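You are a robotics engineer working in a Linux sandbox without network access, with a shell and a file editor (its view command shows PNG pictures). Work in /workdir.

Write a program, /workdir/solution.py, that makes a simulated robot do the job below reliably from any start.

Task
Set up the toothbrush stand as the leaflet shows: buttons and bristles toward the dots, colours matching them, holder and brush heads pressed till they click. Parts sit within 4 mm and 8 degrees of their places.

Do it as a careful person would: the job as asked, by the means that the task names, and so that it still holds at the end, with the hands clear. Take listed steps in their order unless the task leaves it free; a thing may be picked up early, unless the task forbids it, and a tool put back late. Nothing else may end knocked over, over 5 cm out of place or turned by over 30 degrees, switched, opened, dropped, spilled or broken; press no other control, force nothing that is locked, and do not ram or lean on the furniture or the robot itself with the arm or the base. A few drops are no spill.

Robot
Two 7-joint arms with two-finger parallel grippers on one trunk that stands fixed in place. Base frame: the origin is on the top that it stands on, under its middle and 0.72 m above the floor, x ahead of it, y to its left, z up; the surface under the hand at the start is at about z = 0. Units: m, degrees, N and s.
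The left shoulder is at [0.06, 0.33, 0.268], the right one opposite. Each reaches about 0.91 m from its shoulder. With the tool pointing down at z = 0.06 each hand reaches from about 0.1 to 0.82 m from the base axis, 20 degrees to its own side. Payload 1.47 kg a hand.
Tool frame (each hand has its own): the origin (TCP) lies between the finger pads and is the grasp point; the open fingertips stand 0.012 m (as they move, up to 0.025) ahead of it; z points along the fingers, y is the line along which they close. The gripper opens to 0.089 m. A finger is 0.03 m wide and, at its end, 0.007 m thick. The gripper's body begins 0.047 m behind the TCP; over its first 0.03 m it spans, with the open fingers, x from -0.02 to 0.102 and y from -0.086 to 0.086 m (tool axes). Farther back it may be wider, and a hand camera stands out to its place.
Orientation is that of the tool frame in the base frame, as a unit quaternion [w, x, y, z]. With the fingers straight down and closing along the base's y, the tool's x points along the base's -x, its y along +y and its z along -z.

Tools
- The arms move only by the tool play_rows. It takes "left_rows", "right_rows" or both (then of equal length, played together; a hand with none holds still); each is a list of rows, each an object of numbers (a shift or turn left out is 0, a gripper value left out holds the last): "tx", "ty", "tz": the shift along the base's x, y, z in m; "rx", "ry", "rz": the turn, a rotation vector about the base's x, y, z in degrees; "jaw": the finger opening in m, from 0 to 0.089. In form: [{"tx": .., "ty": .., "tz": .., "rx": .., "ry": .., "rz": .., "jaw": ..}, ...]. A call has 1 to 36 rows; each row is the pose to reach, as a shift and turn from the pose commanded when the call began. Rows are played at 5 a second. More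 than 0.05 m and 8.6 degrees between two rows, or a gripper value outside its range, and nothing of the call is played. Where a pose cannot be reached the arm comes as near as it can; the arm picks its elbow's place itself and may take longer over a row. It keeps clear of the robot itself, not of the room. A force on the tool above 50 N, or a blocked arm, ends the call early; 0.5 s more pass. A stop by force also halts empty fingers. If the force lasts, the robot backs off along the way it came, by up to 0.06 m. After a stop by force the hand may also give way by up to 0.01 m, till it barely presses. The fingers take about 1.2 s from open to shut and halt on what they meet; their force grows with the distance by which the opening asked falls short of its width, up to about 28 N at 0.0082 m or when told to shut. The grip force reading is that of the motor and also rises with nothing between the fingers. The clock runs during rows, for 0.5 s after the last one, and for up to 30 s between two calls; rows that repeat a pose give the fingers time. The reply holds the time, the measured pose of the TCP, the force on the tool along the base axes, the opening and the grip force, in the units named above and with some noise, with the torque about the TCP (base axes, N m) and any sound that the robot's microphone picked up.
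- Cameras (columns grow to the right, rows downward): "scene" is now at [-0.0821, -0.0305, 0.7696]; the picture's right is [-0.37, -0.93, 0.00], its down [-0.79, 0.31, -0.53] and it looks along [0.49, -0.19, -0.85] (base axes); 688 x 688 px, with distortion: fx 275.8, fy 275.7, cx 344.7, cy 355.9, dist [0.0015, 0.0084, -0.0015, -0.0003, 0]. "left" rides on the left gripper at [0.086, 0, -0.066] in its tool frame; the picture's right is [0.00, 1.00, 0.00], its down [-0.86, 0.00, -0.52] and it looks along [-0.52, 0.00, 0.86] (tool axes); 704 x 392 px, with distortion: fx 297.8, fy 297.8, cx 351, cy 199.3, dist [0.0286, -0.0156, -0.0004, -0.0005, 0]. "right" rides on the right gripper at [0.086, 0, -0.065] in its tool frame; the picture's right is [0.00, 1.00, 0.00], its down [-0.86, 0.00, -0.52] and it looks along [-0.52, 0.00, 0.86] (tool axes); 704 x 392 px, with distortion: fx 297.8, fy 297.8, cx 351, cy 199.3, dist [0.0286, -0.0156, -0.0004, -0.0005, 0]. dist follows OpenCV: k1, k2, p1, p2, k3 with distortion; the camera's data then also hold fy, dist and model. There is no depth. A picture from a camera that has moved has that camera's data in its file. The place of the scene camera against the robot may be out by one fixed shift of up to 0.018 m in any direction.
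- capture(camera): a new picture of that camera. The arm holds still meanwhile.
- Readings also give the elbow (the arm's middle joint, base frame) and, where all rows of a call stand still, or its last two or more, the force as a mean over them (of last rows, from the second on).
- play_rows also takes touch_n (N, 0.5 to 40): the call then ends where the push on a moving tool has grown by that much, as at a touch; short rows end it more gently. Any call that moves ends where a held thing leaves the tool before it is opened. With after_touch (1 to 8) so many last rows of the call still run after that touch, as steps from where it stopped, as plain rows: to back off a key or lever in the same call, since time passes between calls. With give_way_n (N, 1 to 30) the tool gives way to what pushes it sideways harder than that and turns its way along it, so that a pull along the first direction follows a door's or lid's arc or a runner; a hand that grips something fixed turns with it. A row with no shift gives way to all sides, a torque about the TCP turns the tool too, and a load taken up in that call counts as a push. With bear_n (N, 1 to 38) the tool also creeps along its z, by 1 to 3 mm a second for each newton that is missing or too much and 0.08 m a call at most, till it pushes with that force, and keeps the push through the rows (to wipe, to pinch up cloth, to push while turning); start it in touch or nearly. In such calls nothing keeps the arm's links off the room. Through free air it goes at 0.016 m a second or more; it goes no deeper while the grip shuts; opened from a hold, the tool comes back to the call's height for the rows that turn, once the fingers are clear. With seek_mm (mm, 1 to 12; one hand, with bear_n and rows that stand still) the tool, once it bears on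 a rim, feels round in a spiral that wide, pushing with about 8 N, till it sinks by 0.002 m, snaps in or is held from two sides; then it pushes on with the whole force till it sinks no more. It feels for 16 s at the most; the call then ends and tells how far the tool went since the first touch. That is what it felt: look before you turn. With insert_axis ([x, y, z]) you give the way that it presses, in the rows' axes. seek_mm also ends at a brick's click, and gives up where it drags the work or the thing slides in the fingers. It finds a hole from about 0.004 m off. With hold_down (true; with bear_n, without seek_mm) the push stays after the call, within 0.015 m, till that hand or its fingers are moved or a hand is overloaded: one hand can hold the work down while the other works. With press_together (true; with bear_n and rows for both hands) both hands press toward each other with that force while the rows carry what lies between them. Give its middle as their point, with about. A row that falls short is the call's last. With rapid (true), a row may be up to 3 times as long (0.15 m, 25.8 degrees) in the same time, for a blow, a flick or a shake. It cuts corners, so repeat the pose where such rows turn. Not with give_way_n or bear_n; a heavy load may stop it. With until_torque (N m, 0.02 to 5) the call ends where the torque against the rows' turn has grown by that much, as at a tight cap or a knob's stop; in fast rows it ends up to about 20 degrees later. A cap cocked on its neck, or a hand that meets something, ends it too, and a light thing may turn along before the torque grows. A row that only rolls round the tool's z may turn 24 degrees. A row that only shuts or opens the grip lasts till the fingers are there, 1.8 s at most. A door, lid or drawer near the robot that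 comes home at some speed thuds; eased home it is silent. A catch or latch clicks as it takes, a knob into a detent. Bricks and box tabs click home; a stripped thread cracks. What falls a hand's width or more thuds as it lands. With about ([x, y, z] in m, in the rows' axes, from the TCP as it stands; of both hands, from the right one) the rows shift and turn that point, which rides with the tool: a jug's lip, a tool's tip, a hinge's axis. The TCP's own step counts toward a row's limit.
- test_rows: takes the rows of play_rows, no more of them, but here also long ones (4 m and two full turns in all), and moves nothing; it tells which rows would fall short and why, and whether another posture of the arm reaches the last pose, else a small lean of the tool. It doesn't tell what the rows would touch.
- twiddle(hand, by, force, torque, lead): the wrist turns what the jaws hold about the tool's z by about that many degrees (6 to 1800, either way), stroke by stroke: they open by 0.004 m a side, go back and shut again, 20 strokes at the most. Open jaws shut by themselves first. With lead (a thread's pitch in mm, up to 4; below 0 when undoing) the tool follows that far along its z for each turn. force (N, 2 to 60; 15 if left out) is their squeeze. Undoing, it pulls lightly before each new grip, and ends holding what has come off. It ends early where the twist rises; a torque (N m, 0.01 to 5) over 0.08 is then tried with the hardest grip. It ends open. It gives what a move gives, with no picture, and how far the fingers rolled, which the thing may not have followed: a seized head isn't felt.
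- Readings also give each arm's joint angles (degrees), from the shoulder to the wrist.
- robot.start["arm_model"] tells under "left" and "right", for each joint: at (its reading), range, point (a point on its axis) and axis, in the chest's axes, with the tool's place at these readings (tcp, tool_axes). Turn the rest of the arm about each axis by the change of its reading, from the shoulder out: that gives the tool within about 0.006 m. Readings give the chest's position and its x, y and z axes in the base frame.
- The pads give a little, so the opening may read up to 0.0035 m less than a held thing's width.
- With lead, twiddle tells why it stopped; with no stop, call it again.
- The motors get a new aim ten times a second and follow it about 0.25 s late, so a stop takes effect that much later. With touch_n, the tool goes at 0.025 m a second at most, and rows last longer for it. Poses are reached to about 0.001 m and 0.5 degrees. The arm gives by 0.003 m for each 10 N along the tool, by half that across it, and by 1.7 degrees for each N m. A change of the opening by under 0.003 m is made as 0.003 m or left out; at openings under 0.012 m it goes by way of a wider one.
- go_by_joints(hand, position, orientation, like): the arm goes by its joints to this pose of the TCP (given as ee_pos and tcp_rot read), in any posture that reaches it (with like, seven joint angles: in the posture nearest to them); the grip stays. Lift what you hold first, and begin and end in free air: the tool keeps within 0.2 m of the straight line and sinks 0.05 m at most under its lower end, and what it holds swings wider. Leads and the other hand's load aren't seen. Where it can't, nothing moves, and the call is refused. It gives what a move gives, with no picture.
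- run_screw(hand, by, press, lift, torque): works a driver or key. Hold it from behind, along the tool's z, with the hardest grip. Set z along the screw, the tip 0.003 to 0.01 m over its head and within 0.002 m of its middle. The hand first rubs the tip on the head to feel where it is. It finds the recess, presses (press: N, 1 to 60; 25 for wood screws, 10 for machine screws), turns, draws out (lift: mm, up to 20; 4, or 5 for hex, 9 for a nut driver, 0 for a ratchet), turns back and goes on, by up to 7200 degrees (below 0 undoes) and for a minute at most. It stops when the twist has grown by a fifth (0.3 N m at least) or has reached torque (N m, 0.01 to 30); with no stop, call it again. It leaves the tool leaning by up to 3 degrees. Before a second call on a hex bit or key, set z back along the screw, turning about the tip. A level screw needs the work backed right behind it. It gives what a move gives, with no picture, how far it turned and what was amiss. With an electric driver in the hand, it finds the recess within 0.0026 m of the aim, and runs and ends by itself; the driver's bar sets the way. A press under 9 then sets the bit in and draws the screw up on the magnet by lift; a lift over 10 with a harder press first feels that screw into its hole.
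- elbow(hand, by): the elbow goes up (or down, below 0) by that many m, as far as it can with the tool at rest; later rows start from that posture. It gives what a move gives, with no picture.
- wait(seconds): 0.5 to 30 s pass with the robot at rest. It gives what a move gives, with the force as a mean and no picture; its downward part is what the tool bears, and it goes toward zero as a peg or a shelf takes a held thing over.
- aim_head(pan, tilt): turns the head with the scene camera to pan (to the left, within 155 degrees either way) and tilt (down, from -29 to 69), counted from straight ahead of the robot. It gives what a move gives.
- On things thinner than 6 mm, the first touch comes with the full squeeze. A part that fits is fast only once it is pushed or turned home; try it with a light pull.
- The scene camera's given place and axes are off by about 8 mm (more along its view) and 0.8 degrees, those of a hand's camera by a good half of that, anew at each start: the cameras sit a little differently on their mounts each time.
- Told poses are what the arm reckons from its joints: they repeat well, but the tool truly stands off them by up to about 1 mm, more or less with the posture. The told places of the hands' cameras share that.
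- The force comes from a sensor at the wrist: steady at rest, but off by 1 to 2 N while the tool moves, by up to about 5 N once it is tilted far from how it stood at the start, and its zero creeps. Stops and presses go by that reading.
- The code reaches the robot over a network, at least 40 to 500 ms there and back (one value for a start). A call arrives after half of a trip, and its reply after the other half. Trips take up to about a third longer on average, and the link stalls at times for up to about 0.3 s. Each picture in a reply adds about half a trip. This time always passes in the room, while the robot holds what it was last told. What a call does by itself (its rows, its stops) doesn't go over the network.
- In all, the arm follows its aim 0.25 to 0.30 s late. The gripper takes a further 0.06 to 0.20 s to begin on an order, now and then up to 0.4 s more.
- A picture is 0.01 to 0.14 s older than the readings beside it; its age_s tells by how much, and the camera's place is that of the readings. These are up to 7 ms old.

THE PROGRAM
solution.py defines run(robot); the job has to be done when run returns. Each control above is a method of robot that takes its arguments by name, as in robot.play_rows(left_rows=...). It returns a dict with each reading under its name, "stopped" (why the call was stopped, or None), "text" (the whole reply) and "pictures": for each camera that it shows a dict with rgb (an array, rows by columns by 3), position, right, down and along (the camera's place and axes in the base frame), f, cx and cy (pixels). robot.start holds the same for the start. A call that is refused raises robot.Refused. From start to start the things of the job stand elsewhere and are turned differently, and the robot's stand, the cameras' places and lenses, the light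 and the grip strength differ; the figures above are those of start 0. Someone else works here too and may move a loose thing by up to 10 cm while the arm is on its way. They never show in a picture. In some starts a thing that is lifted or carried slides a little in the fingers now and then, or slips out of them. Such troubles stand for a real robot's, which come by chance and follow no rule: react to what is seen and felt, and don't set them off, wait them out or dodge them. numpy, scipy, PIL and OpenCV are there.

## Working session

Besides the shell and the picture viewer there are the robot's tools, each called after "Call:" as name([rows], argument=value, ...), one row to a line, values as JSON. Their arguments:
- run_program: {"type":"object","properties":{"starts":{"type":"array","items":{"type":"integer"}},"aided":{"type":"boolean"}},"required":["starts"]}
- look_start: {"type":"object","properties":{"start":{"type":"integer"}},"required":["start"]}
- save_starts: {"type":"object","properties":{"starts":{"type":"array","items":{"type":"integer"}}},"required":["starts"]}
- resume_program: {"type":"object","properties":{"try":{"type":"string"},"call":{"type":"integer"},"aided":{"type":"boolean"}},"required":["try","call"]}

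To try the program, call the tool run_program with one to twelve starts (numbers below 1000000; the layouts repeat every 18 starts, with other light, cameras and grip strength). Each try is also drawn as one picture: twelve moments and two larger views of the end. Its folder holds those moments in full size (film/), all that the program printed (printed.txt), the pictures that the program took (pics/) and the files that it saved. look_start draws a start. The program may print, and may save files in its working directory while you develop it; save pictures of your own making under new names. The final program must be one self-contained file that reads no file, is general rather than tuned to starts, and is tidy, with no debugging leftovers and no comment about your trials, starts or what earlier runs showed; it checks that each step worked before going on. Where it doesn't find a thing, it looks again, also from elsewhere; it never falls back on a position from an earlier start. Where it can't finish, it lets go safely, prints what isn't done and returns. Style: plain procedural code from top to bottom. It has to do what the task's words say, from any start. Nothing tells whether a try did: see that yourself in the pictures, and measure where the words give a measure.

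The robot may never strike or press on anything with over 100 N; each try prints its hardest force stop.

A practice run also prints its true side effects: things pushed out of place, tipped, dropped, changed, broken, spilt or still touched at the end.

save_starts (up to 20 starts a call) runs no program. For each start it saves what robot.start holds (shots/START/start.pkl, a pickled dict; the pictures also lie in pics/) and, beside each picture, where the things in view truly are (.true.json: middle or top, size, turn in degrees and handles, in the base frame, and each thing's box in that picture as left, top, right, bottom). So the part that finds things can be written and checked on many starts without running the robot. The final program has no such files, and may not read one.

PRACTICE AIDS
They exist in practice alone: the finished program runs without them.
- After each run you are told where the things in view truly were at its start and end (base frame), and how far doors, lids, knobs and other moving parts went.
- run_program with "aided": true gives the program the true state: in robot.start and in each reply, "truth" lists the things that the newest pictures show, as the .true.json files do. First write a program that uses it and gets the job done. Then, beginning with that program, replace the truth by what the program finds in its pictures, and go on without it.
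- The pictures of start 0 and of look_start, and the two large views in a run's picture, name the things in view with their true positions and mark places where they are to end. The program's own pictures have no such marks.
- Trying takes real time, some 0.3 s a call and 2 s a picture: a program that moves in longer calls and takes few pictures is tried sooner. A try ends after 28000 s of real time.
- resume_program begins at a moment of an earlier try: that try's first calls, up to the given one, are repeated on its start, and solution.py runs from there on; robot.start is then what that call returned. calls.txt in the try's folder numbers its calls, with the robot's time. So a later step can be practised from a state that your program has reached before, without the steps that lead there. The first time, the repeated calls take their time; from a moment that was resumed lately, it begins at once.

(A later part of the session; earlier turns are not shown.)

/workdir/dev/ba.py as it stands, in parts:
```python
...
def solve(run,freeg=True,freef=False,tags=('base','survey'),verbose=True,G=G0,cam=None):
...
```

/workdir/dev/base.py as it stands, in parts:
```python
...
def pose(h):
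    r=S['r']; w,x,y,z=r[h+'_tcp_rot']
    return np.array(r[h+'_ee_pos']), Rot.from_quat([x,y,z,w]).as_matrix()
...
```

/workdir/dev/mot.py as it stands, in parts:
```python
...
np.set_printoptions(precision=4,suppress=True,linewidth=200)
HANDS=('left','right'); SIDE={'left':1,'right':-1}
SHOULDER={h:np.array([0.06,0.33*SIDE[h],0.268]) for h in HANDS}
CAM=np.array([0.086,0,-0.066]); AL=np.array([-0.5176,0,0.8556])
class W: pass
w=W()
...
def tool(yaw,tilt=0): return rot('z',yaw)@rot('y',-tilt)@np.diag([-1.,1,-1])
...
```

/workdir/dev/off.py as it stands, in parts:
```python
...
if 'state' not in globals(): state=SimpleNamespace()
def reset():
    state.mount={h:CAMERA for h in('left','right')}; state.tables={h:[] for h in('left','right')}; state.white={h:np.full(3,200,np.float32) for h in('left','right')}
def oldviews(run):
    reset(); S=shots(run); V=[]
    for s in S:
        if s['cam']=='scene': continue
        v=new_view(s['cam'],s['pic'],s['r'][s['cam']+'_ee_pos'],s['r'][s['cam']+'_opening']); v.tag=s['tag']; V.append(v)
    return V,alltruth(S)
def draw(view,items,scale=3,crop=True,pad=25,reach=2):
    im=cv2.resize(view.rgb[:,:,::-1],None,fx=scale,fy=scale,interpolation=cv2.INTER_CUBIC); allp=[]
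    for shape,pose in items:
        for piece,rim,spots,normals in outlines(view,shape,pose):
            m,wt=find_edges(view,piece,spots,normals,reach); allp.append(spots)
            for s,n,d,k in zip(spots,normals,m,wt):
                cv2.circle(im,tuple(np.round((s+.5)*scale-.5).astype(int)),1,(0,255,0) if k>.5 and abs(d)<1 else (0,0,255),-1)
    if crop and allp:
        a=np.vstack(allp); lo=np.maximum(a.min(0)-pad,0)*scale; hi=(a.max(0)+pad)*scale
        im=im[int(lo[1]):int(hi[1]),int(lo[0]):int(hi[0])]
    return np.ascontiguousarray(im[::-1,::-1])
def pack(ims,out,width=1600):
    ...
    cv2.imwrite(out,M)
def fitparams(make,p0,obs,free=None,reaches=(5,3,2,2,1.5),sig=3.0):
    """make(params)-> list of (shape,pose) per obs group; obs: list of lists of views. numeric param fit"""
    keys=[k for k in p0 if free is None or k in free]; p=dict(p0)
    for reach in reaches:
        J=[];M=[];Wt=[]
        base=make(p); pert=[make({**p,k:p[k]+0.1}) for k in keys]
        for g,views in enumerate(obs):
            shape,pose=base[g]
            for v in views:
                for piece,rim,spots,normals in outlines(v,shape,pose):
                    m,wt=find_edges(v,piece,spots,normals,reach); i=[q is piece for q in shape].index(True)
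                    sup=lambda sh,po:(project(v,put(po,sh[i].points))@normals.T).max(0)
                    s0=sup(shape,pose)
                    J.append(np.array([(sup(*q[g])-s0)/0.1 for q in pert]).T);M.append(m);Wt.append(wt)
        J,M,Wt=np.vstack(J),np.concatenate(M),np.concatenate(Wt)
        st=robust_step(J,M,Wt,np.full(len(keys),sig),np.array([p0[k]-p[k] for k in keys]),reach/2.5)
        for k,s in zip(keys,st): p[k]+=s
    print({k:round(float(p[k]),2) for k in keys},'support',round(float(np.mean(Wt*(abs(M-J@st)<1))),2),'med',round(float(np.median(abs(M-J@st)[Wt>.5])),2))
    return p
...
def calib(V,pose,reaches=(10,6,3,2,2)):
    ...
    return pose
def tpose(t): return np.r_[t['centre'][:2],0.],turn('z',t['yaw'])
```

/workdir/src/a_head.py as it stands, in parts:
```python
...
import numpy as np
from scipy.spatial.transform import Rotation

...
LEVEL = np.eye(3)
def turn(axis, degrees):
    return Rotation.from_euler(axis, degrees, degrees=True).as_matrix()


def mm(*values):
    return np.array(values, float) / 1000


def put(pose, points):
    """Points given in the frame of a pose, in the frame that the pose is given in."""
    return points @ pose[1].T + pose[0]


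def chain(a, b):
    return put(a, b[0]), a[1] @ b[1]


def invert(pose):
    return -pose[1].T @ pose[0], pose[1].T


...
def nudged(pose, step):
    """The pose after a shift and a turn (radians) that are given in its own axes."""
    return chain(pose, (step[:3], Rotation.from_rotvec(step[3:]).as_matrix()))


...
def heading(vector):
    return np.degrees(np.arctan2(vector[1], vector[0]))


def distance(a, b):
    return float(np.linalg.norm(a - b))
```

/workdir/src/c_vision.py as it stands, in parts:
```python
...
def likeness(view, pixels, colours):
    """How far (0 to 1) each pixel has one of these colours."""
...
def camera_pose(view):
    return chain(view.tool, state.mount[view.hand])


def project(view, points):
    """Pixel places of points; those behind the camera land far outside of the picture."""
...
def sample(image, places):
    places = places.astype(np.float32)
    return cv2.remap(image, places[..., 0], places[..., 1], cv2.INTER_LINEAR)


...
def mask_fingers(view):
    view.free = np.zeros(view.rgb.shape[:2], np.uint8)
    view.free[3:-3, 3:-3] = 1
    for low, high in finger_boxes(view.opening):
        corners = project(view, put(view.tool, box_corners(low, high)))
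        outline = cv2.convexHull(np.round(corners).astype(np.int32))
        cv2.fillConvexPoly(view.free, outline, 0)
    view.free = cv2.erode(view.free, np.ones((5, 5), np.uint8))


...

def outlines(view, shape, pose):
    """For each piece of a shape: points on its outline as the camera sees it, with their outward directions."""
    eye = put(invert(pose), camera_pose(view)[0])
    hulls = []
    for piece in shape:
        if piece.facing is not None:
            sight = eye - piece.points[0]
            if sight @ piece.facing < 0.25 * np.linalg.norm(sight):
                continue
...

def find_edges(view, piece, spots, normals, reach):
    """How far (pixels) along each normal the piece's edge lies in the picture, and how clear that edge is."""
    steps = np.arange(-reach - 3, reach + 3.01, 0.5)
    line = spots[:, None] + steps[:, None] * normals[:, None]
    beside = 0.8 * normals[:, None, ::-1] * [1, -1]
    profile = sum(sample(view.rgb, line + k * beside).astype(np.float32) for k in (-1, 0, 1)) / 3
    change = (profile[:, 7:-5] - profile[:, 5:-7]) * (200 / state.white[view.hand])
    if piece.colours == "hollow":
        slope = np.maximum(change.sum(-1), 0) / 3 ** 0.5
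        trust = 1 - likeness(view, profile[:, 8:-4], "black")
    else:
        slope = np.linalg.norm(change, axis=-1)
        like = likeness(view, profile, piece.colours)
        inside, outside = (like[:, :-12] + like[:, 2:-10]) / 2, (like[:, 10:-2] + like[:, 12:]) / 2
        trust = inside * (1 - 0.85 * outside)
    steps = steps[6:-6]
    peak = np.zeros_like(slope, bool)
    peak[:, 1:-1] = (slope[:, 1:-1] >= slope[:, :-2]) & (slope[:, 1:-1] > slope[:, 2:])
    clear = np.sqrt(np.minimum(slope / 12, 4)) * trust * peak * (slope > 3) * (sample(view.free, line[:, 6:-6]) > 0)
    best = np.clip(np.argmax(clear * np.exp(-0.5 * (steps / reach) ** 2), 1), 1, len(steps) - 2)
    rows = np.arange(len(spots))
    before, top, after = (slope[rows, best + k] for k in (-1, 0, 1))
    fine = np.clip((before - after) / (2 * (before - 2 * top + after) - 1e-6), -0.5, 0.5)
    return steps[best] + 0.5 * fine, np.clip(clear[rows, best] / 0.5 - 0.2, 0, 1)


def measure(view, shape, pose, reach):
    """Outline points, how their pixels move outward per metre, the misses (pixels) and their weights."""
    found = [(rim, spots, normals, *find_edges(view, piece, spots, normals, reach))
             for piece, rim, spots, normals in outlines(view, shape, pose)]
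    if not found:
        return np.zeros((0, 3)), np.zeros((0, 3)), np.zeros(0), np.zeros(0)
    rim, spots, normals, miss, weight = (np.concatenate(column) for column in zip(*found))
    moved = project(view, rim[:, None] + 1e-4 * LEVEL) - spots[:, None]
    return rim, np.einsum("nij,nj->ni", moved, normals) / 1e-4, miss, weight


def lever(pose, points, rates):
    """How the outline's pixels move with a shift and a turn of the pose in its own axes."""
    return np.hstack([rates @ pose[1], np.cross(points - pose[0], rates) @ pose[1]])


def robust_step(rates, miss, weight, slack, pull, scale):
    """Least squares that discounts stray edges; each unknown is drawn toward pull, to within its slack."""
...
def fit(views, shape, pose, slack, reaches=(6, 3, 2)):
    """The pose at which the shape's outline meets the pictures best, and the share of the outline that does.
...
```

View /workdir/tmp/a.png

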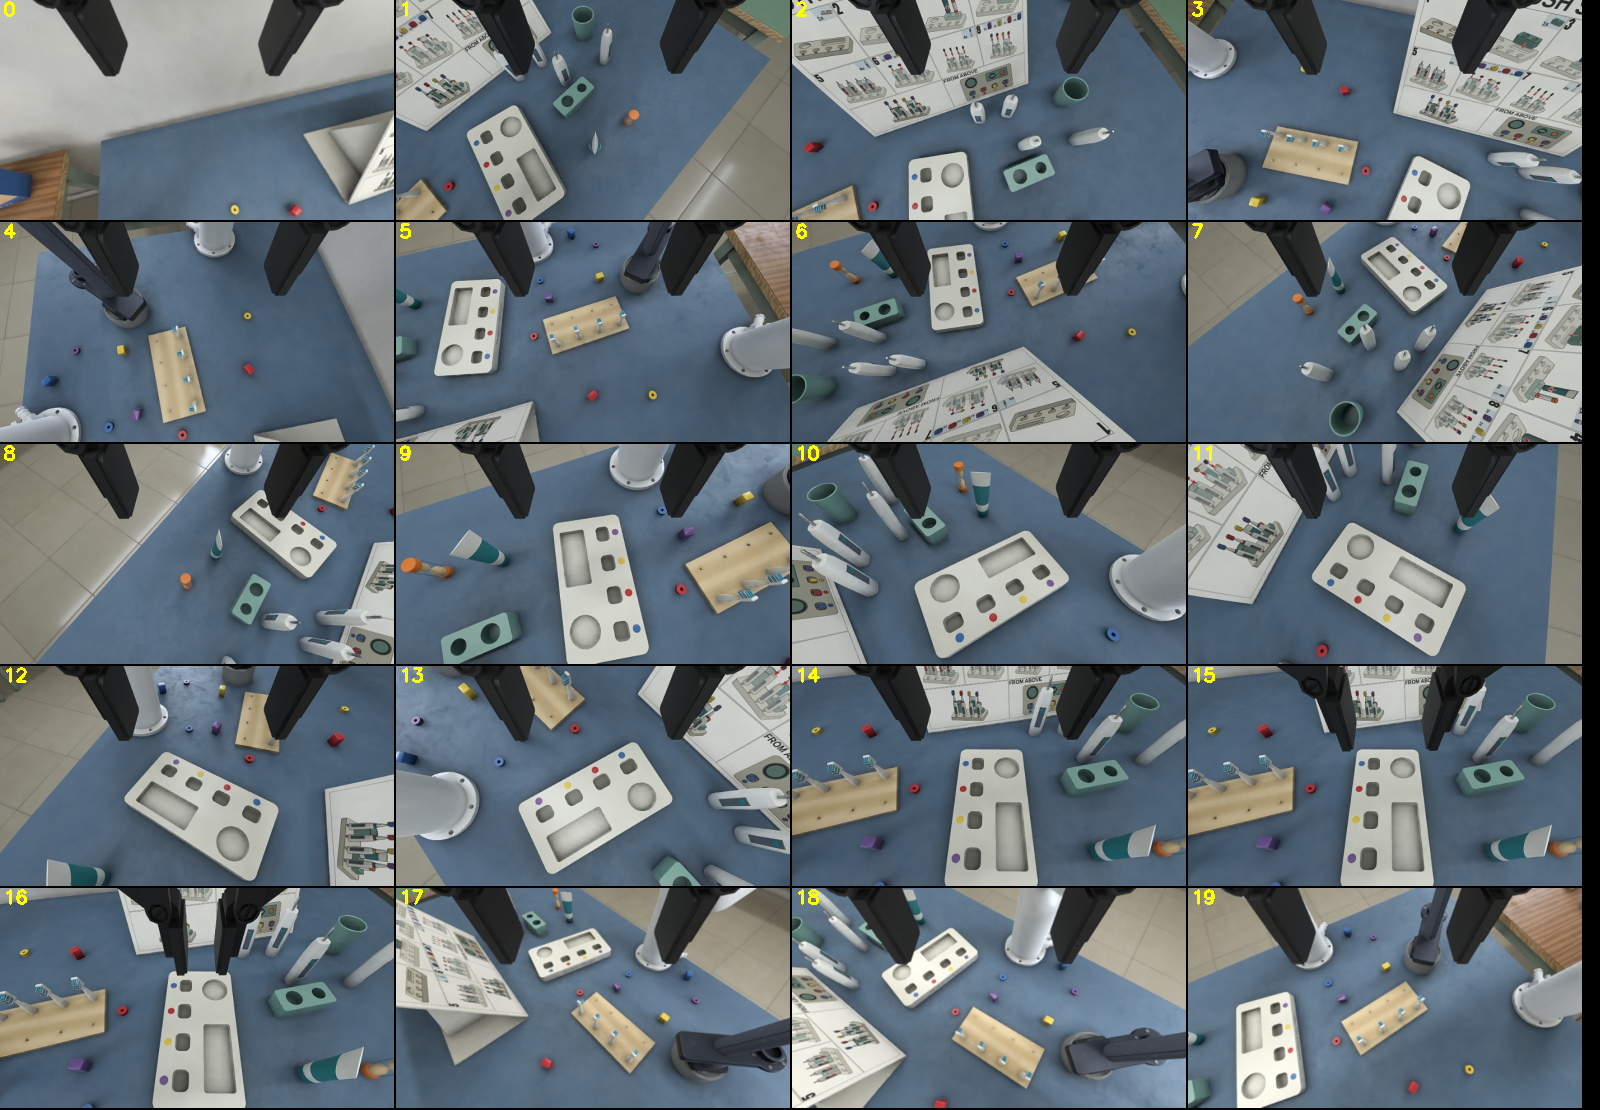

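```bash
cd /workdir
cat > tmp/t.py <<'E'
exec(open('/workdir/dev/off.py').read())
V,T=oldviews('008_start26')
bp=calib([v for v in V[1:15]],tpose(T[0])); calib(V[17:],bp)
def ortho2(v,z,x0,x1,y0,y1,res):
    X,Y=np.meshgrid(np.arange(x0,x1,res),np.arange(y1,y0,-res))
    im=np.ascontiguousarray(sample(v.rgb,project(v,np.stack([X,Y,0*X+z],-1)))[:,:,::-1])
    for x in np.arange(np.ceil(x0/.05)*.05,x1,.05):
        for y in np.arange(np.ceil(y0/.05)*.05,y1,.05): cv2.circle(im,(int((x-x0)/res),int((y1-y)/res)),2 if abs(x)+abs(y)>.01 else 4,(0,0,255),-1)
    return im
ims=[ortho2(V[i],0,.35,.95,-.4,.2,.0012) for i in (2,17,0)]
ims+=[ortho2(V[i],0,-.2,.2,-.2,.2,.0008) for i in (4,19,18)]
ims+=[ortho2(V[i],0,-.1,.22,-.49,-.17,.0008) for i in (4,13,17)]+[ortho2(V[5],0,-.1,.22,.17,.49,.0008)]
pack(ims,'tmp/a.png',1610)
E
python tmp/t.py
```

```text
(no output)
```

View /workdir/tmp/a.png

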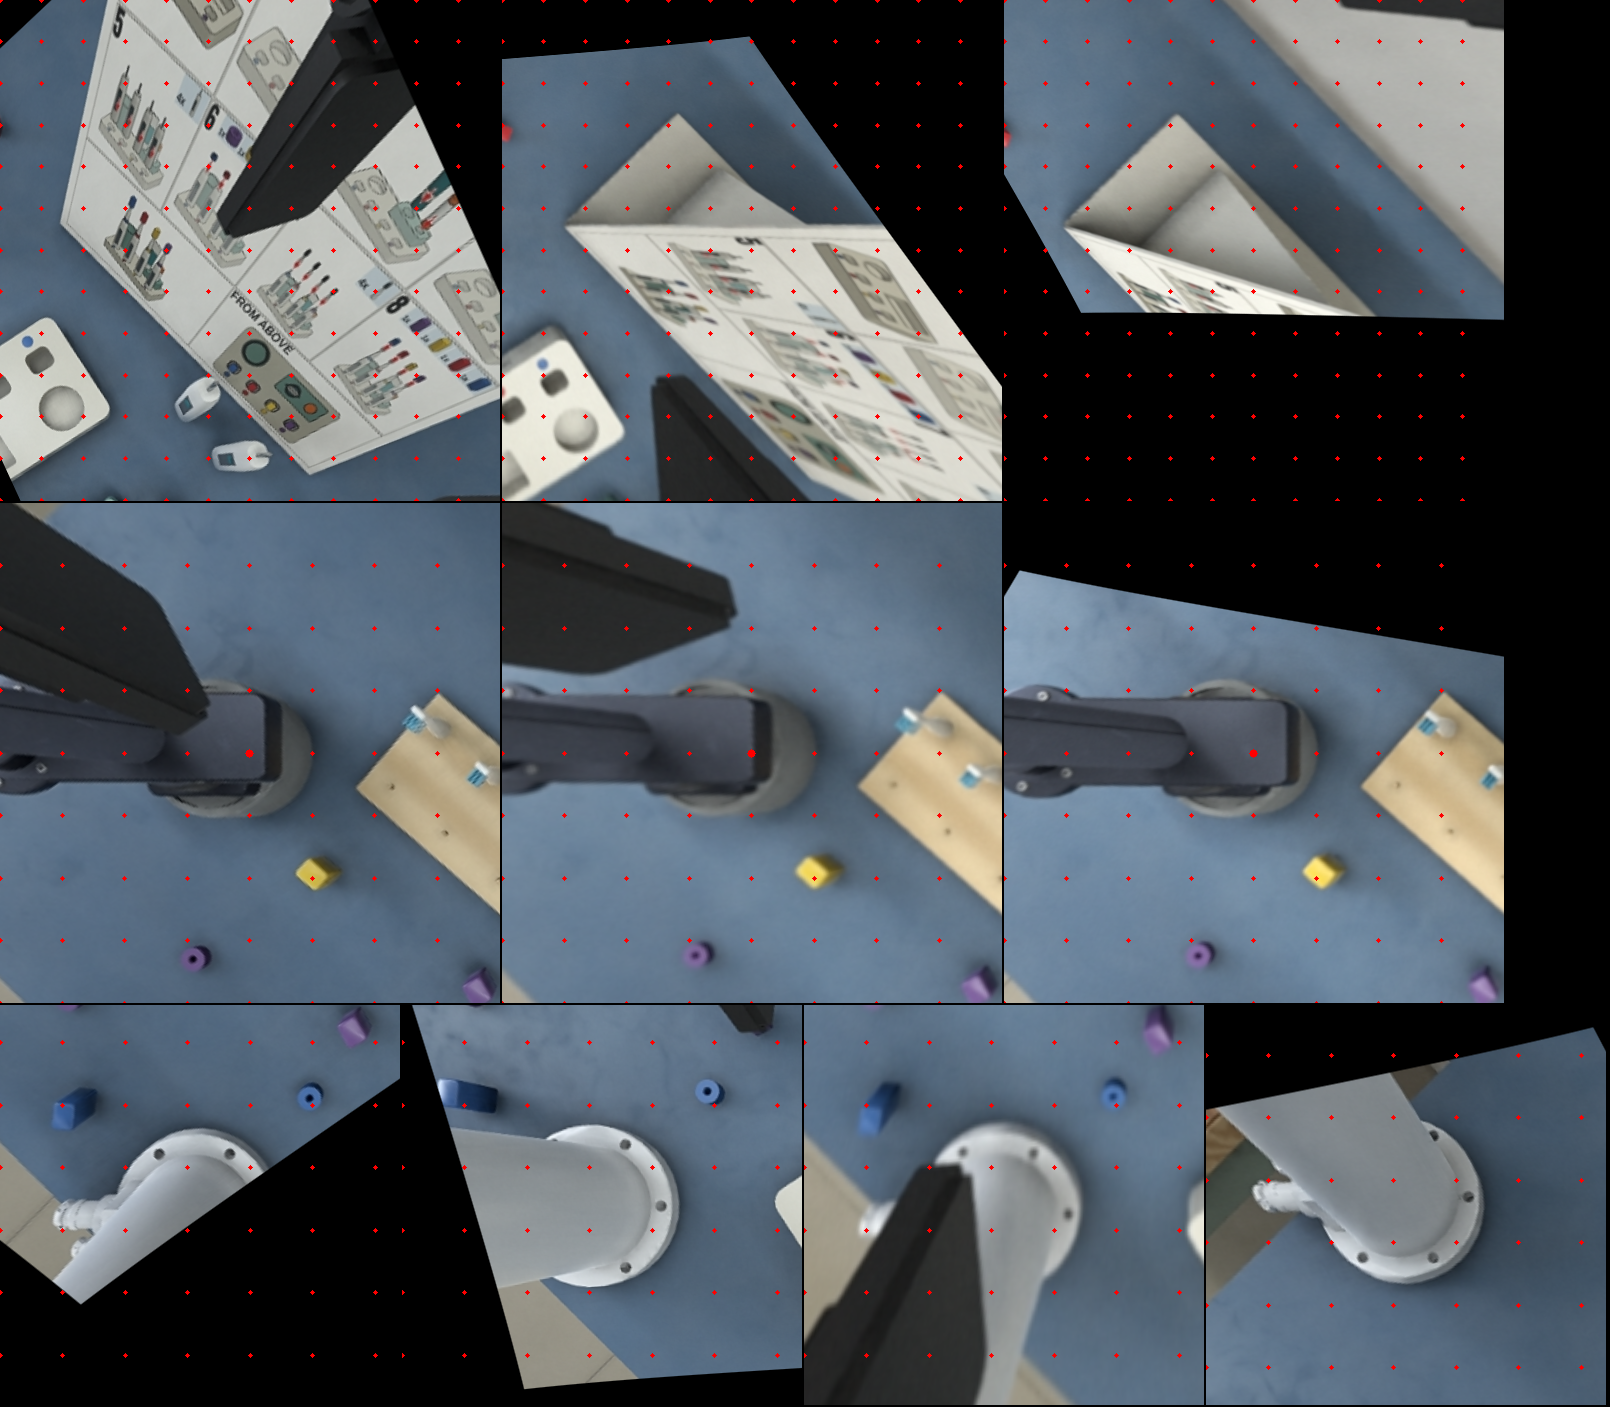

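```bash
cd /workdir; python - <<'E'
s=open('src/a_head.py').read()
s=s.replace("from scipy.spatial.transform import Rotation","from scipy.spatial import ConvexHull\nfrom scipy.spatial.transform import Rotation")
open('src/a_head.py','w').write(s)
E
cat > src/b_shapes.py <<'E'
# ---------------------------------------------------------------- the things and their shapes

def rounded(z, a, b, r, x=0, y=0):
    """A level outline from its height, half width, half depth, corner radius and middle, in mm."""
    quarter = np.radians(np.linspace(0, 90, 7))
    u, v = a - min(r, a) * (1 - np.cos(quarter)), b - min(r, b) * (1 - np.sin(quarter))
    return np.c_[np.r_[u, -u[::-1], -u, u[::-1]] + x, np.r_[v, v[::-1], -v, -v[::-1]] + y, np.full(28, z)] / 1000


def solid(colours, *sections):
    """A convex piece that is spanned by level outlines."""
    points = np.vstack([rounded(*section) for section in sections])
    planes = np.unique(ConvexHull(points).equations.round(6), axis=0)
    return SimpleNamespace(colours=colours, points=points, planes=planes, facing=None)


def round_solid(colours, *sections):
    """A turned piece from heights and radii."""
    return solid(colours, *[(z, r, r, r) for z, r in sections])


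def mark(colours, section, facing=LEVEL):
    """A flat patch, or the mouth of a hole, that shows from one side only."""
    return SimpleNamespace(colours=colours, points=rounded(*section) @ facing.T, facing=facing[:, 2])


def disc(colours, z, r, x=0, y=0):
    return mark(colours, (z, r, r, r, x, y))


def solids(shape):
    return [piece for piece in shape if piece.facing is None]


def outside_by(piece, points):
    """About how far points lie outside of a piece; negative within it."""
    return (points @ piece.planes[:, :3].T + piece.planes[:, 3]).max(-1)


def corners(thing):
    return np.vstack([piece.points for piece in solids(thing.shape)])


DOTS = {"blue": -87, "red": -29, "yellow": 29, "purple": 87}        # each dot's place along the row

SHAPES = {
    "base": [solid("white", (0, 125, 66, 12.8), (26, 125, 66, 12.8)),
             disc("hollow", 26, 25.6, -78, 31), mark("hollow", (26, 53, 23.5, 4.8, 50, 31))]
    + [mark("hollow", (26, 15, 12.5, 8.3, x, -28)) for x in DOTS.values()]
    + [disc(colour, 26, 6.3, x, -53) for colour, x in DOTS.items()],
    "leaflet": [solid("white", (0, 212, 95, 0), (266, 212, 2, 0, 0, 37))],
    "bottle": [round_solid("teal white", (0, 26), (105, 26), (150, 14))],
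    "rack": [solid("wood", (0, 104.4, 49.5, 1), (8, 104.4, 49.5, 1))],
    "holder": [solid("green", (0, 52.5, 23, 6), (36, 52.5, 23, 6)),
               disc("hollow", 36, 15.2, -22), disc("hollow", 36, 12.1, 28)],
    "tube": [round_solid("teal", (0, 13.6), (21, 13.6)),
             solid("white", (21, 13.9, 14.3, 99), (38, 14.8, 13.1, 99)),
             solid("teal", (38, 14.8, 13.1, 99), (85, 17.9, 5.8, 99)),
             solid("white", (85, 17.9, 5.8, 99), (112, 20.7, 0.6, 99))],
    "timer": [round_solid("orange", (0, 11.3), (11.8, 11.3)), round_solid("", (11.8, 8), (63.2, 8)),
              round_solid("orange", (63.2, 11.3), (74, 11.3), (75, 10.3))],
    "tumbler": [round_solid("green", (0, 24.3), (74.8, 29.1)), disc("hollow", 74.8, 26)],
    "handle": [solid("white", (0, 12.9, 10.5, 8.5), (3.5, 14.45, 11.85, 8.5), (90, 14.45, 11.85, 8.5),
                     (115, 11.15, 9.1, 7.5)),
               round_solid("", (115, 2.2), (140, 2.2)),
               mark("hollow", (12, 6.5, 27, 0, 0, 57), turn("x", 90))],
    "head": [round_solid("white", (0, 7.45), (14.8, 6.55), (38, 3.35)), round_solid("white", (38, 3.35), (47.5, 2.7)),
             solid("white", (47.5, 5.4, 2.1, 1.2, 0, 1.7), (67, 5.4, 2.1, 1.2, 0, 1.7), (68, 4.6, 1.3, 0.8, 0, 1.7)),
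             solid("teal blue white", (49.2, 4.2, 5.2, 0.5, 0, -5.6), (64.9, 4.2, 5.2, 0.5, 0, -5.6))],
}
for hue in DOTS:
    SHAPES[hue + " ring"] = [round_solid(hue, (0, 9.1), (8.1, 9.1)), disc("hollow", 8.1, 3.3)]
    SHAPES[hue + " cover"] = [solid(hue, (0, 8.2, 10.2, 2.5), (24.8, 8.2, 10.2, 2.5), (25.8, 7.4, 9.4, 2))]


def new_thing(name, pose):
    return SimpleNamespace(name=name, kind=name.split()[-1], shape=SHAPES[name], pose=pose, done=False)


def box_corners(low, high):
    return np.array([[x, y, z] for x in (low[0], high[0]) for y in (low[1], high[1]) for z in (low[2], high[2])])


def fingertip(opening):
    """How far the fingertips stand ahead of the TCP: the fingers ride on a linkage."""
    return np.sqrt(0.055 ** 2 - (opening / 2 - 0.009) ** 2) - 0.030


def finger_boxes(opening):
    """Boxes (low corner, high corner) in the tool frame round both fingers and their links."""
    tip, pad = fingertip(opening), opening / 2
    boxes = []
    for half, outer, start, end in mm((15.5, 7, 17, 0), (15.5, 12.5, 40, 17), (17, 21, 50, 38), (17, 42, 75, 50)):
        boxes.append((np.array([-half, pad, tip - start]), np.array([half, pad + outer, tip - end])))
        boxes.append((np.array([-half, -pad - outer, tip - start]), np.array([half, -pad, tip - end])))
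    return boxes

E
python - <<'E'
s=open('/workdir/src/c_vision.py').read()
i=s.index('def outlines'); j=s.index('def find_edges')
s=s[:i]+'''def behind(piece, eye, points):
    """Which of these points a piece hides from the eye."""
    start = piece.planes[:, :3] @ eye + piece.planes[:, 3] + 3e-4
    rate = (points - eye) @ piece.planes[:, :3].T + 1e-12
    crossing = -start / rate
    return np.where(rate < 0, crossing, 0).max(1) < np.where(rate > 0, crossing, 1).min(1, initial=1)


def in_the_way(view, thing):
    """The other things that may hide some of this one, each with the eye's place in its frame."""
    eye = camera_pose(view)[0]

    def cone(other):
        rays = put(other.pose, corners(other)[::3]) - eye
        rays /= np.linalg.norm(rays, axis=1, keepdims=True)
        axis = rays.mean(0) / np.linalg.norm(rays.mean(0))
        return axis, np.arccos(min((rays @ axis).min(), 1))

    axis, spread = cone(thing)
    near = []
    for other in state.things:
        other_axis, other_spread = cone(other)
        if other is not thing and np.arccos(min(axis @ other_axis, 1)) < spread + other_spread:
            near.append(other)
    return near


def outlines(view, thing, others):
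    """For each piece of a thing: the points of its outline that the camera sees, with their outward directions."""
    eye = camera_pose(view)[0]
    for piece in thing.shape:
        sight = put(invert(thing.pose), eye) - piece.points[0]
        if not piece.colours or piece.facing is not None and sight @ piece.facing < 0.2 * np.linalg.norm(sight):
            continue
        points = put(thing.pose, piece.points)
        places = project(view, points).astype(np.float32)
        order = cv2.convexHull(places, returnPoints=False)[:, 0]
        sides = np.roll(places[order], -1, 0) - places[order]
        lengths = np.linalg.norm(sides, axis=1) + 1e-6
        ends = np.cumsum(lengths)
        count = int(np.clip(ends[-1] / 2.5, 8, 110))
        at = (np.arange(count) + 0.5) * ends[-1] / count
        side = np.searchsorted(ends, at)
        back = ((ends[side] - at) / lengths[side])[:, None]
        rim = back * points[order[side]] + (1 - back) * points[order[(side + 1) % len(order)]]
        spots = project(view, rim)
        shown = sample(view.free, spots[None])[0] > 0
        for other in [thing] + others:
            frame = invert(other.pose)
            for cover in solids(other.shape):
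                if shown.any() and not (cover is piece and other is thing):
                    shown[shown] = ~behind(cover, put(frame, eye), put(frame, rim[shown]))
        if shown.any():
            yield piece, rim[shown], spots[shown], (sides[:, ::-1] * [1, -1] / lengths[:, None])[side[shown]]


'''+s[j:]
i=s.index('def measure'); j=s.index('def lever')
s=s[:i]+'''def measure(view, thing, others, reach):
    """Outline points, how their pixels move outward per metre, the misses (pixels) and their weights."""
    found = [(rim, spots, normals, *find_edges(view, piece, spots, normals, reach))
             for piece, rim, spots, normals in outlines(view, thing, others)]
    if not found:
        return np.zeros((0, 3)), np.zeros((0, 3)), np.zeros(0), np.zeros(0)
    rim, spots, normals, miss, weight = map(np.concatenate, zip(*found))
    moved = project(view, rim[:, None] + 1e-4 * LEVEL) - spots[:, None]
    return rim, np.einsum("nij,nj->ni", moved, normals) / 1e-4, miss, weight


'''+s[j:]
i=s.index('def fit')
s=s[:i]+'''def fit(views, thing, slack, reaches=(6, 3, 2), axes=None):
    """Moves a thing till its outline meets the pictures; gives the share of the outline that does.

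    slack: by how much it may give, as a shift (mm) and a turn (degrees) along the axes (its own, if none).
    """
    slack = np.r_[mm(*slack[:3]), np.radians(slack[3:])] + 1e-7
    views = [(view, in_the_way(view, thing)) for view in views]
    gone, support = np.zeros(6), 0.0
    for reach in reaches:
        found = [measure(view, thing, others, reach) for view, others in views]
        if sum(len(rim) for rim, *_ in found) < 8:
            return 0.0
        points, rates, miss, weight = map(np.concatenate, zip(*found))
        frame = thing.pose if axes is None else (thing.pose[0], axes)
        rates = lever(frame, points, rates)
        step = robust_step(rates, miss, weight, slack, -gone, reach / 2.5)
        thing.pose = chain(nudged(frame, step), chain(invert(frame), thing.pose))
        gone = gone + step
        support = float(np.mean(weight * (np.abs(miss - rates @ step) < 1)))
    return support


def best_views(views, thing, count):
    """The nearest views that have the thing's middle in the picture."""
    middle = put(thing.pose, corners(thing).mean(0))
    showing = [view for view in views if sample(view.free, project(view, middle)[None, None])[0, 0]]
    return sorted(showing, key=lambda view: distance(view.tool[0], middle))[:count]


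def calibrate(views, things, reaches):
    """Finds how the cameras truly sit on the hands, together with the poses of these things."""
    slack = np.r_[np.tile([0.005] * 3 + [0.01] * 3, 2), np.tile([0.01, 0.01, 0.001, 0.001, 0.001, 0.1], len(things))]
    for reach in reaches:
        rows = []
        for view in views:
            for k, thing in enumerate(things):
                points, rates, miss, weight = measure(view, thing, in_the_way(view, thing), reach)
                block = np.zeros((len(miss), 2 + len(things), 6))
                block[:, HANDS.index(view.hand)] = -lever(camera_pose(view), points, rates)
                block[:, 2 + k] = lever(thing.pose, points, rates)
                rows.append((block.reshape(len(miss), len(slack)), miss, weight))
        steps = robust_step(*map(np.concatenate, zip(*rows)), slack, 0 * slack, reach / 2.5).reshape(-1, 6)
        for hand, step in zip(HANDS, steps):
            state.mount[hand] = nudged(state.mount[hand], step)
        for thing, step in zip(things, steps[2:]):
            thing.pose = nudged(thing.pose, step)
    for view in views:
        mask_fingers(view)


# ---------------------------------------------------------------- searching the table

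def colour_map(views, colours, points):
    """How well the views agree that there is something of these colours at each point."""
    total, weights = 0, 1.5
    for view in views:
        places = project(view, points)
        weight = sample(view.free, places) / np.sum((points - view.tool[0]) ** 2, -1).clip(0.04)
        total = total + weight * likeness(view, sample(view.rgb, places), colours)
        weights = weights + weight
    return (total / weights).astype(np.float32)


def level_grid(centre, radius, cell, z):
    steps = np.arange(-int(radius / cell), int(radius / cell) + 1) * cell
    x, y = np.meshgrid(centre[0] + steps, centre[1] + steps, indexing="ij")
    return np.dstack([x, y, np.full_like(x, z)]).astype(np.float32)


def likely_poses(views, thing, rest, centre, radius, count):
    """Where, and turned how, a thing that rests like this matches the colours in the views best."""
    size = np.linalg.norm(put(rest, corners(thing))[:, :2], axis=1).max()
    cell = np.clip(size / 20, 0.0025, 0.008)
    yaws = np.arange(0, 360, 10 if size > 0.04 else 45)
    scores = 0
    for piece in solids(thing.shape):
        low, high = np.sort(put(rest, piece.points)[:, 2])[[0, -1]]
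        for z in np.linspace(low, high, 2 * int((high - low) / 0.04) + 3)[1::2] if piece.colours else []:
            stencil = put(invert(rest), level_grid((0, 0), size + 5 * cell, cell, z))
            inside = outside_by(piece, stencil) < cell / 2
            gap = np.min([outside_by(other, stencil) for other in solids(thing.shape)], 0)
            around = (gap > 1.5 * cell) & (gap < 4.5 * cell)
            kernel = (inside / inside.sum() - around / around.sum()).astype(np.float32)
            seen = colour_map(views, piece.colours, level_grid(centre, radius, cell, z))
            turns = [cv2.getRotationMatrix2D([len(kernel) // 2] * 2, float(yaw), 1) for yaw in yaws]
            scores = scores + np.array([cv2.filter2D(seen, -1, cv2.warpAffine(kernel, t, kernel.shape)) for t in turns])
    best, grid = scores.max(0), level_grid(centre, radius, cell, 0).astype(float)
    for _ in range(count):
        i, j = np.unravel_index(best.argmax(), best.shape)
        yield chain((grid[i, j], turn("z", yaws[scores[:, i, j].argmax()])), rest), best[i, j]
        best[np.linalg.norm(grid - grid[i, j], axis=-1) < max(0.015, size / 2)] = -9

'''
s=s.replace("corners = project(view, put(view.tool, box_corners(low, high)))\n        outline = cv2.convexHull(np.round(corners).astype(np.int32))","outline = cv2.convexHull(np.round(project(view, put(view.tool, box_corners(low, high)))).astype(np.int32))")
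open('/workdir/src/c_vision.py','w').write(s)
s=open('/workdir/dev/off.py').read()
s=s[:s.index('def fitparams')]+'''def tpose(t): return np.r_[t['centre'][:2],0.],turn('z',t['yaw'])
np.set_printoptions(precision=4,suppress=True,linewidth=200)
'''
s=s.replace("def reset():\n","HANDS=('left','right')\ndef reset():\n    state.things=[]\n")
s=s.replace('''    for shape,pose in items:
        for piece,rim,spots,normals in outlines(view,shape,pose):''','''    for thing in items:
        for piece,rim,spots,normals in outlines(view,thing,in_the_way(view,thing)):''')
open('/workdir/dev/off.py','w').write(s)
E
cat > tmp/t.py <<'E'
exec(open('/workdir/dev/off.py').read())
import time
V,T=oldviews(sys.argv[1]); side=np.sign(T[0]['centre'][1]); main='left' if side>0 else 'right'
V=[v for v in V if v.tag in('survey','base','far')]
S=[v for v in V if v.tag=='survey']
c=np.array([.35,.25*side]); up=(np.zeros(3),LEVEL)
t0=time.time()
b=new_thing('base',up)
for p,s in likely_poses(S,b,up,c,.7,3):
    for f in(0,180):
        b.pose=chain(p,(np.zeros(3),turn('z',f))); print(p[0],round(heading(b.pose[1][:,0])),round(s,2),round(fit(best_views(S,b,2)[:1],b,(20,20,10,1,1,10),(16,10,6,3,2)),2))
print(T[0]['centre'],T[0]['yaw'],time.time()-t0)
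b.pose=tpose(T[0]); state.things=[b]; calibrate(V,[b],(14,10,6,3,2,2)); print(state.mount['left'][0],state.mount['right'][0],time.time()-t0)
for name in ['leaflet','rack','bottle','holder','tumbler','tube','timer','handle','head']+[c_+k for c_ in DOTS for k in(' ring',' cover')]:
    t=new_thing(name,up); t0=time.time(); out=[]
    for p,s in likely_poses(V,t,up,c,.7,7 if name in('handle','head') else 3):
        t.pose=p; sup=fit(best_views(V,t,5),t,(10,10,0,0,0,30),(8,5,3,2))
        d=min([(distance(np.array(x['centre'][:2]),t.pose[0][:2]),x['name']) for x in T])
        out.append(f"{s:.2f}/{sup:.2f}"+(f"[{d[1].split()[-1]} {d[0]*1000:.1f}]" if d[0]<.02 else f"{t.pose[0][:2].round(2)}"))
    print(name,round(time.time()-t0,1),*out)
E
python tmp/t.py 008_start26
```

```text
[ 0.3432 -0.3116  0.    ] 30 0.87 0.25
[ 0.3432 -0.3116  0.    ] -150 0.87 1.0
[ 0.3979 -0.2705  0.    ] -140 0.48 0.43
[ 0.3979 -0.2705  0.    ] 40 0.48 0.26
[ 0.0419 -0.5786  0.    ] 80 0.46 0.06
[ 0.0419 -0.5786  0.    ] -100 0.46 0.08
[0.346, -0.31, 0.013] -147.0 0.3656132221221924
[ 0.0848 -0.003  -0.0654] [ 0.0881  0.0024 -0.0675] 1.0040175914764404/workdir/src/c_vision.py:40: RuntimeWarning: divide by zero encountered in log
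  level = np.log((pixels + 8) / (state.white[view.hand] + 8))
/workdir/src/c_vision.py:45: RuntimeWarning: invalid value encountered in subtract
  cell = [np.clip((v + 1.6) * 80, 0, 255).astype(np.intp) for v in (red - green, blue - (red + green) / 2)]
/workdir/src/c_vision.py:45: RuntimeWarning: invalid value encountered in cast
  cell = [np.clip((v + 1.6) * 80, 0, 255).astype(np.intp) for v in (red - green, blue - (red + green) / 2)]
Traceback (most recent call last):
  File "/workdir/tmp/t.py", line 16, in <module>
    for p,s in likely_poses(V,t,up,c,.7,7 if name in('handle','head') else 3):
               ~~~~~~~~~~~~^^^^^^^^^^^^^^^^^^^^^^^^^^^^^^^^^^^^^^^^^^^^^^^^^^
  File "/workdir/src/c_vision.py", line 291, in likely_poses
    seen = colour_map(views, piece.colours, level_grid(centre, radius, cell, z))
  File "/workdir/src/c_vision.py", line 266, in colour_map
    total = total + weight * likeness(view, sample(view.rgb, places), colours)
                             ~~~~~~~~^^^^^^^^^^^^^^^^^^^^^^^^^^^^^^^^^^^^^^^^^
  File "/workdir/src/c_vision.py", line 49, in likeness
    total = total + HUE_TABLES[name][cell[0], cell[1]] * np.clip((light - darkest) / 0.2 + 1, 0, 1)
                    ~~~~~~~~~~~~~~~~^^^^^^^^^^^^^^^^^^
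IndexError: index -9223372036854775808 is out of bounds for axis 0 with size 256
```

```bash
cd /workdir; sed -i 's/np.log((pixels + 8) \//np.log((pixels + np.float32(8)) \//' src/c_vision.py; python tmp/t.py 008_start26
```

```text
[ 0.3432 -0.3116  0.    ] 30 0.87 0.25
[ 0.3432 -0.3116  0.    ] -150 0.87 1.0
[ 0.3979 -0.2705  0.    ] -140 0.48 0.43
[ 0.3979 -0.2705  0.    ] 40 0.48 0.26
[ 0.2815 -0.3459  0.    ] 30 0.44 0.28
[ 0.2815 -0.3459  0.    ] -150 0.44 0.53
[0.346, -0.31, 0.013] -147.0 0.4562852382659912
[ 0.0848 -0.003  -0.0654] [ 0.0881  0.0024 -0.0675] 1.4357619285583496
leaflet 1.3 2.45/0.15[ 0.6  -0.18] 1.95/0.11[ 0.65 -0.07] 1.77/0.02[ 0.29 -0.8 ]
rack 0.6 0.78/0.88[ 0.2  -0.06] 0.44/0.43[ 0.15 -0.01] 0.44/0.38[ 0.25 -0.1 ]
bottle 4.3 1.08/0.17[handle 14.8] 1.07/0.16[handle 12.5] 0.99/0.12[tube 13.4]
holder 1.8 0.63/0.61[ 0.5  -0.45] 0.47/0.30[ 0.52 -0.46] 0.43/0.33[ 0.48 -0.42]
tumbler 2.3 0.85/0.85[tumbler 0.1] 0.79/0.20[ 0.48 -0.42] 0.73/0.14[ 0.52 -0.46]
tube 5.0 2.07/0.75[tube 0.4] 0.91/0.12[tube 12.6] 0.87/0.14[handle 1.2]
timer 2.0 1.23/0.82[timer 0.5] 0.25/0.82[timer 0.5] 0.22/0.19[0.1  0.46]
handle 3.2 1.56/0.85[handle 0.3] 1.54/0.80[handle 1.0] 1.34/0.48[handle 1.3] 1.06/0.77[handle 0.5] 0.93/0.12[tube 2.4] 0.81/0.22[-0.13  0.2 ] 0.78/0.48[handle 5.0]
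head 4.5 2.48/0.52[ 0.2  -0.02] 2.33/0.60[head 1.8] 2.31/0.46[ 0.24 -0.05] 2.18/0.48[ 0.28 -0.09] 1.84/0.41[0.01 0.04] 1.72/0.30[-0.16  0.18] 1.67/0.34[ 0.01 -0.04]
blue ring 1.1 0.85/0.96[ring 0.2] 0.63/0.36[cover 2.3] 0.49/0.96[0.78 0.04]
blue cover 1.0 0.65/0.37[ring 3.5] 0.52/0.70[cover 0.8] 0.50/0.46[0.76 0.02]
red ring 1.1 0.89/0.93[ring 0.6] 0.79/0.34[cover 2.5] 0.50/0.88[0.76 0.07]
red cover 1.0 0.81/0.84[cover 1.1] 0.69/0.33[ring 1.5] 0.52/0.46[0.76 0.07]
yellow ring 1.0 0.76/0.86[ring 0.5] 0.73/0.41[cover 10.9] 0.22/0.51[0.73 0.09]
yellow cover 0.9 0.74/0.73[cover 0.6] 0.54/0.26[ring 8.9] 0.24/0.30[0.73 0.09]
purple ring 1.0 0.84/0.96[ring 0.3] 0.72/0.42[cover 1.8] 0.21/0.23[cover 15.6]
purple cover 1.0 0.78/0.85[cover 0.8] 0.64/0.36[ring 2.3] 0.28/0.00[ 0.24 -0.31]
```

```bash
cd /workdir; cat >> dev/off.py <<'E'
def fitparams(make,p0,obs,free=None,reaches=(5,3,2,2,1.5),sig=3.0):
    """make(params)-> list of (shape,pose) per obs group"""
    keys=[k for k in p0 if free is None or k in free]; p=dict(p0)
    for reach in reaches:
        J=[];M=[];Wt=[]
        base=make(p); pert=[make({**p,k:p[k]+0.1}) for k in keys]
        for g,views in enumerate(obs):
            shape,pose=base[g]; th=SimpleNamespace(shape=shape,pose=pose)
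            for v in views:
                for piece,rim,spots,normals in outlines(v,th,in_the_way(v,th)):
                    m,wt=find_edges(v,piece,spots,normals,reach); i=[q is piece for q in shape].index(True)
                    sup=lambda sh,po:(project(v,put(po,sh[i].points))@normals.T).max(0)
                    s0=sup(shape,pose)
                    J.append(np.array([(sup(*q[g])-s0)/0.1 for q in pert]).T);M.append(m);Wt.append(wt)
        J,M,Wt=np.vstack(J),np.concatenate(M),np.concatenate(Wt)
        st=robust_step(J,M,Wt,np.full(len(keys),sig),np.array([p0[k]-p[k] for k in keys]),reach/2.5)
        for k,s in zip(keys,st): p[k]+=s
    print({k:round(float(p[k]),2) for k in keys},'support',round(float(np.mean(Wt*(abs(M-J@st)<1))),2),'med',round(float(np.median(abs(M-J@st)[Wt>.5])),2))
    return p
def P(p,k=''): return np.array([p[k+'x']/1000,p[k+'y']/1000,p.get(k+'z',0)/1000]),turn('z',p.get(k+'yaw',0))
def TH(shape,pose): return SimpleNamespace(shape=shape,pose=pose)
def ray(v,px):
    d=np.array([(px[0]-v.cx)/v.fx,(px[1]-v.cy)/v.fy,1]); c=camera_pose(v); return c[0],c[1]@d/np.linalg.norm(d)
def triang(rays):
    A=sum(np.eye(3)-np.outer(d,d) for o,d in rays); b=sum((np.eye(3)-np.outer(d,d))@o for o,d in rays); return np.linalg.solve(A,b)
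E
cat > tmp/t.py <<'E'
exec(open('/workdir/dev/off.py').read())
V,T=oldviews('009_start26')
b=new_thing('base',tpose(T[0])); state.things=[b]; calibrate(V[:6],[b],(10,6,3,2,2))
f=lambda x,y:(703-x/.75,391-y/.75)
print('bottle top',triang([ray(V[6],f(420,52)),ray(V[7],f(800-530,2))]),'foot',triang([ray(V[6],f(412,117)),ray(V[7],f(798-530,58))]))
im=V[6].rgb[::-1,::-1,::-1][50:180,500:620]
l=new_thing('leaflet',(np.array([.5725+.067,-.2185+.067,0]),turn('z',-45)))
ims=[cv2.resize(im,None,fx=4,fy=4,interpolation=cv2.INTER_CUBIC)]+[draw(V[i],[l],1,crop=False) for i in (6,10,12)]
pack(ims,'tmp/a.png')
E
python tmp/t.py
```

```text
bottle top [ 1.0185 -0.4021  0.1486] foot [ 1.1118 -0.3666 -0.0031]
```

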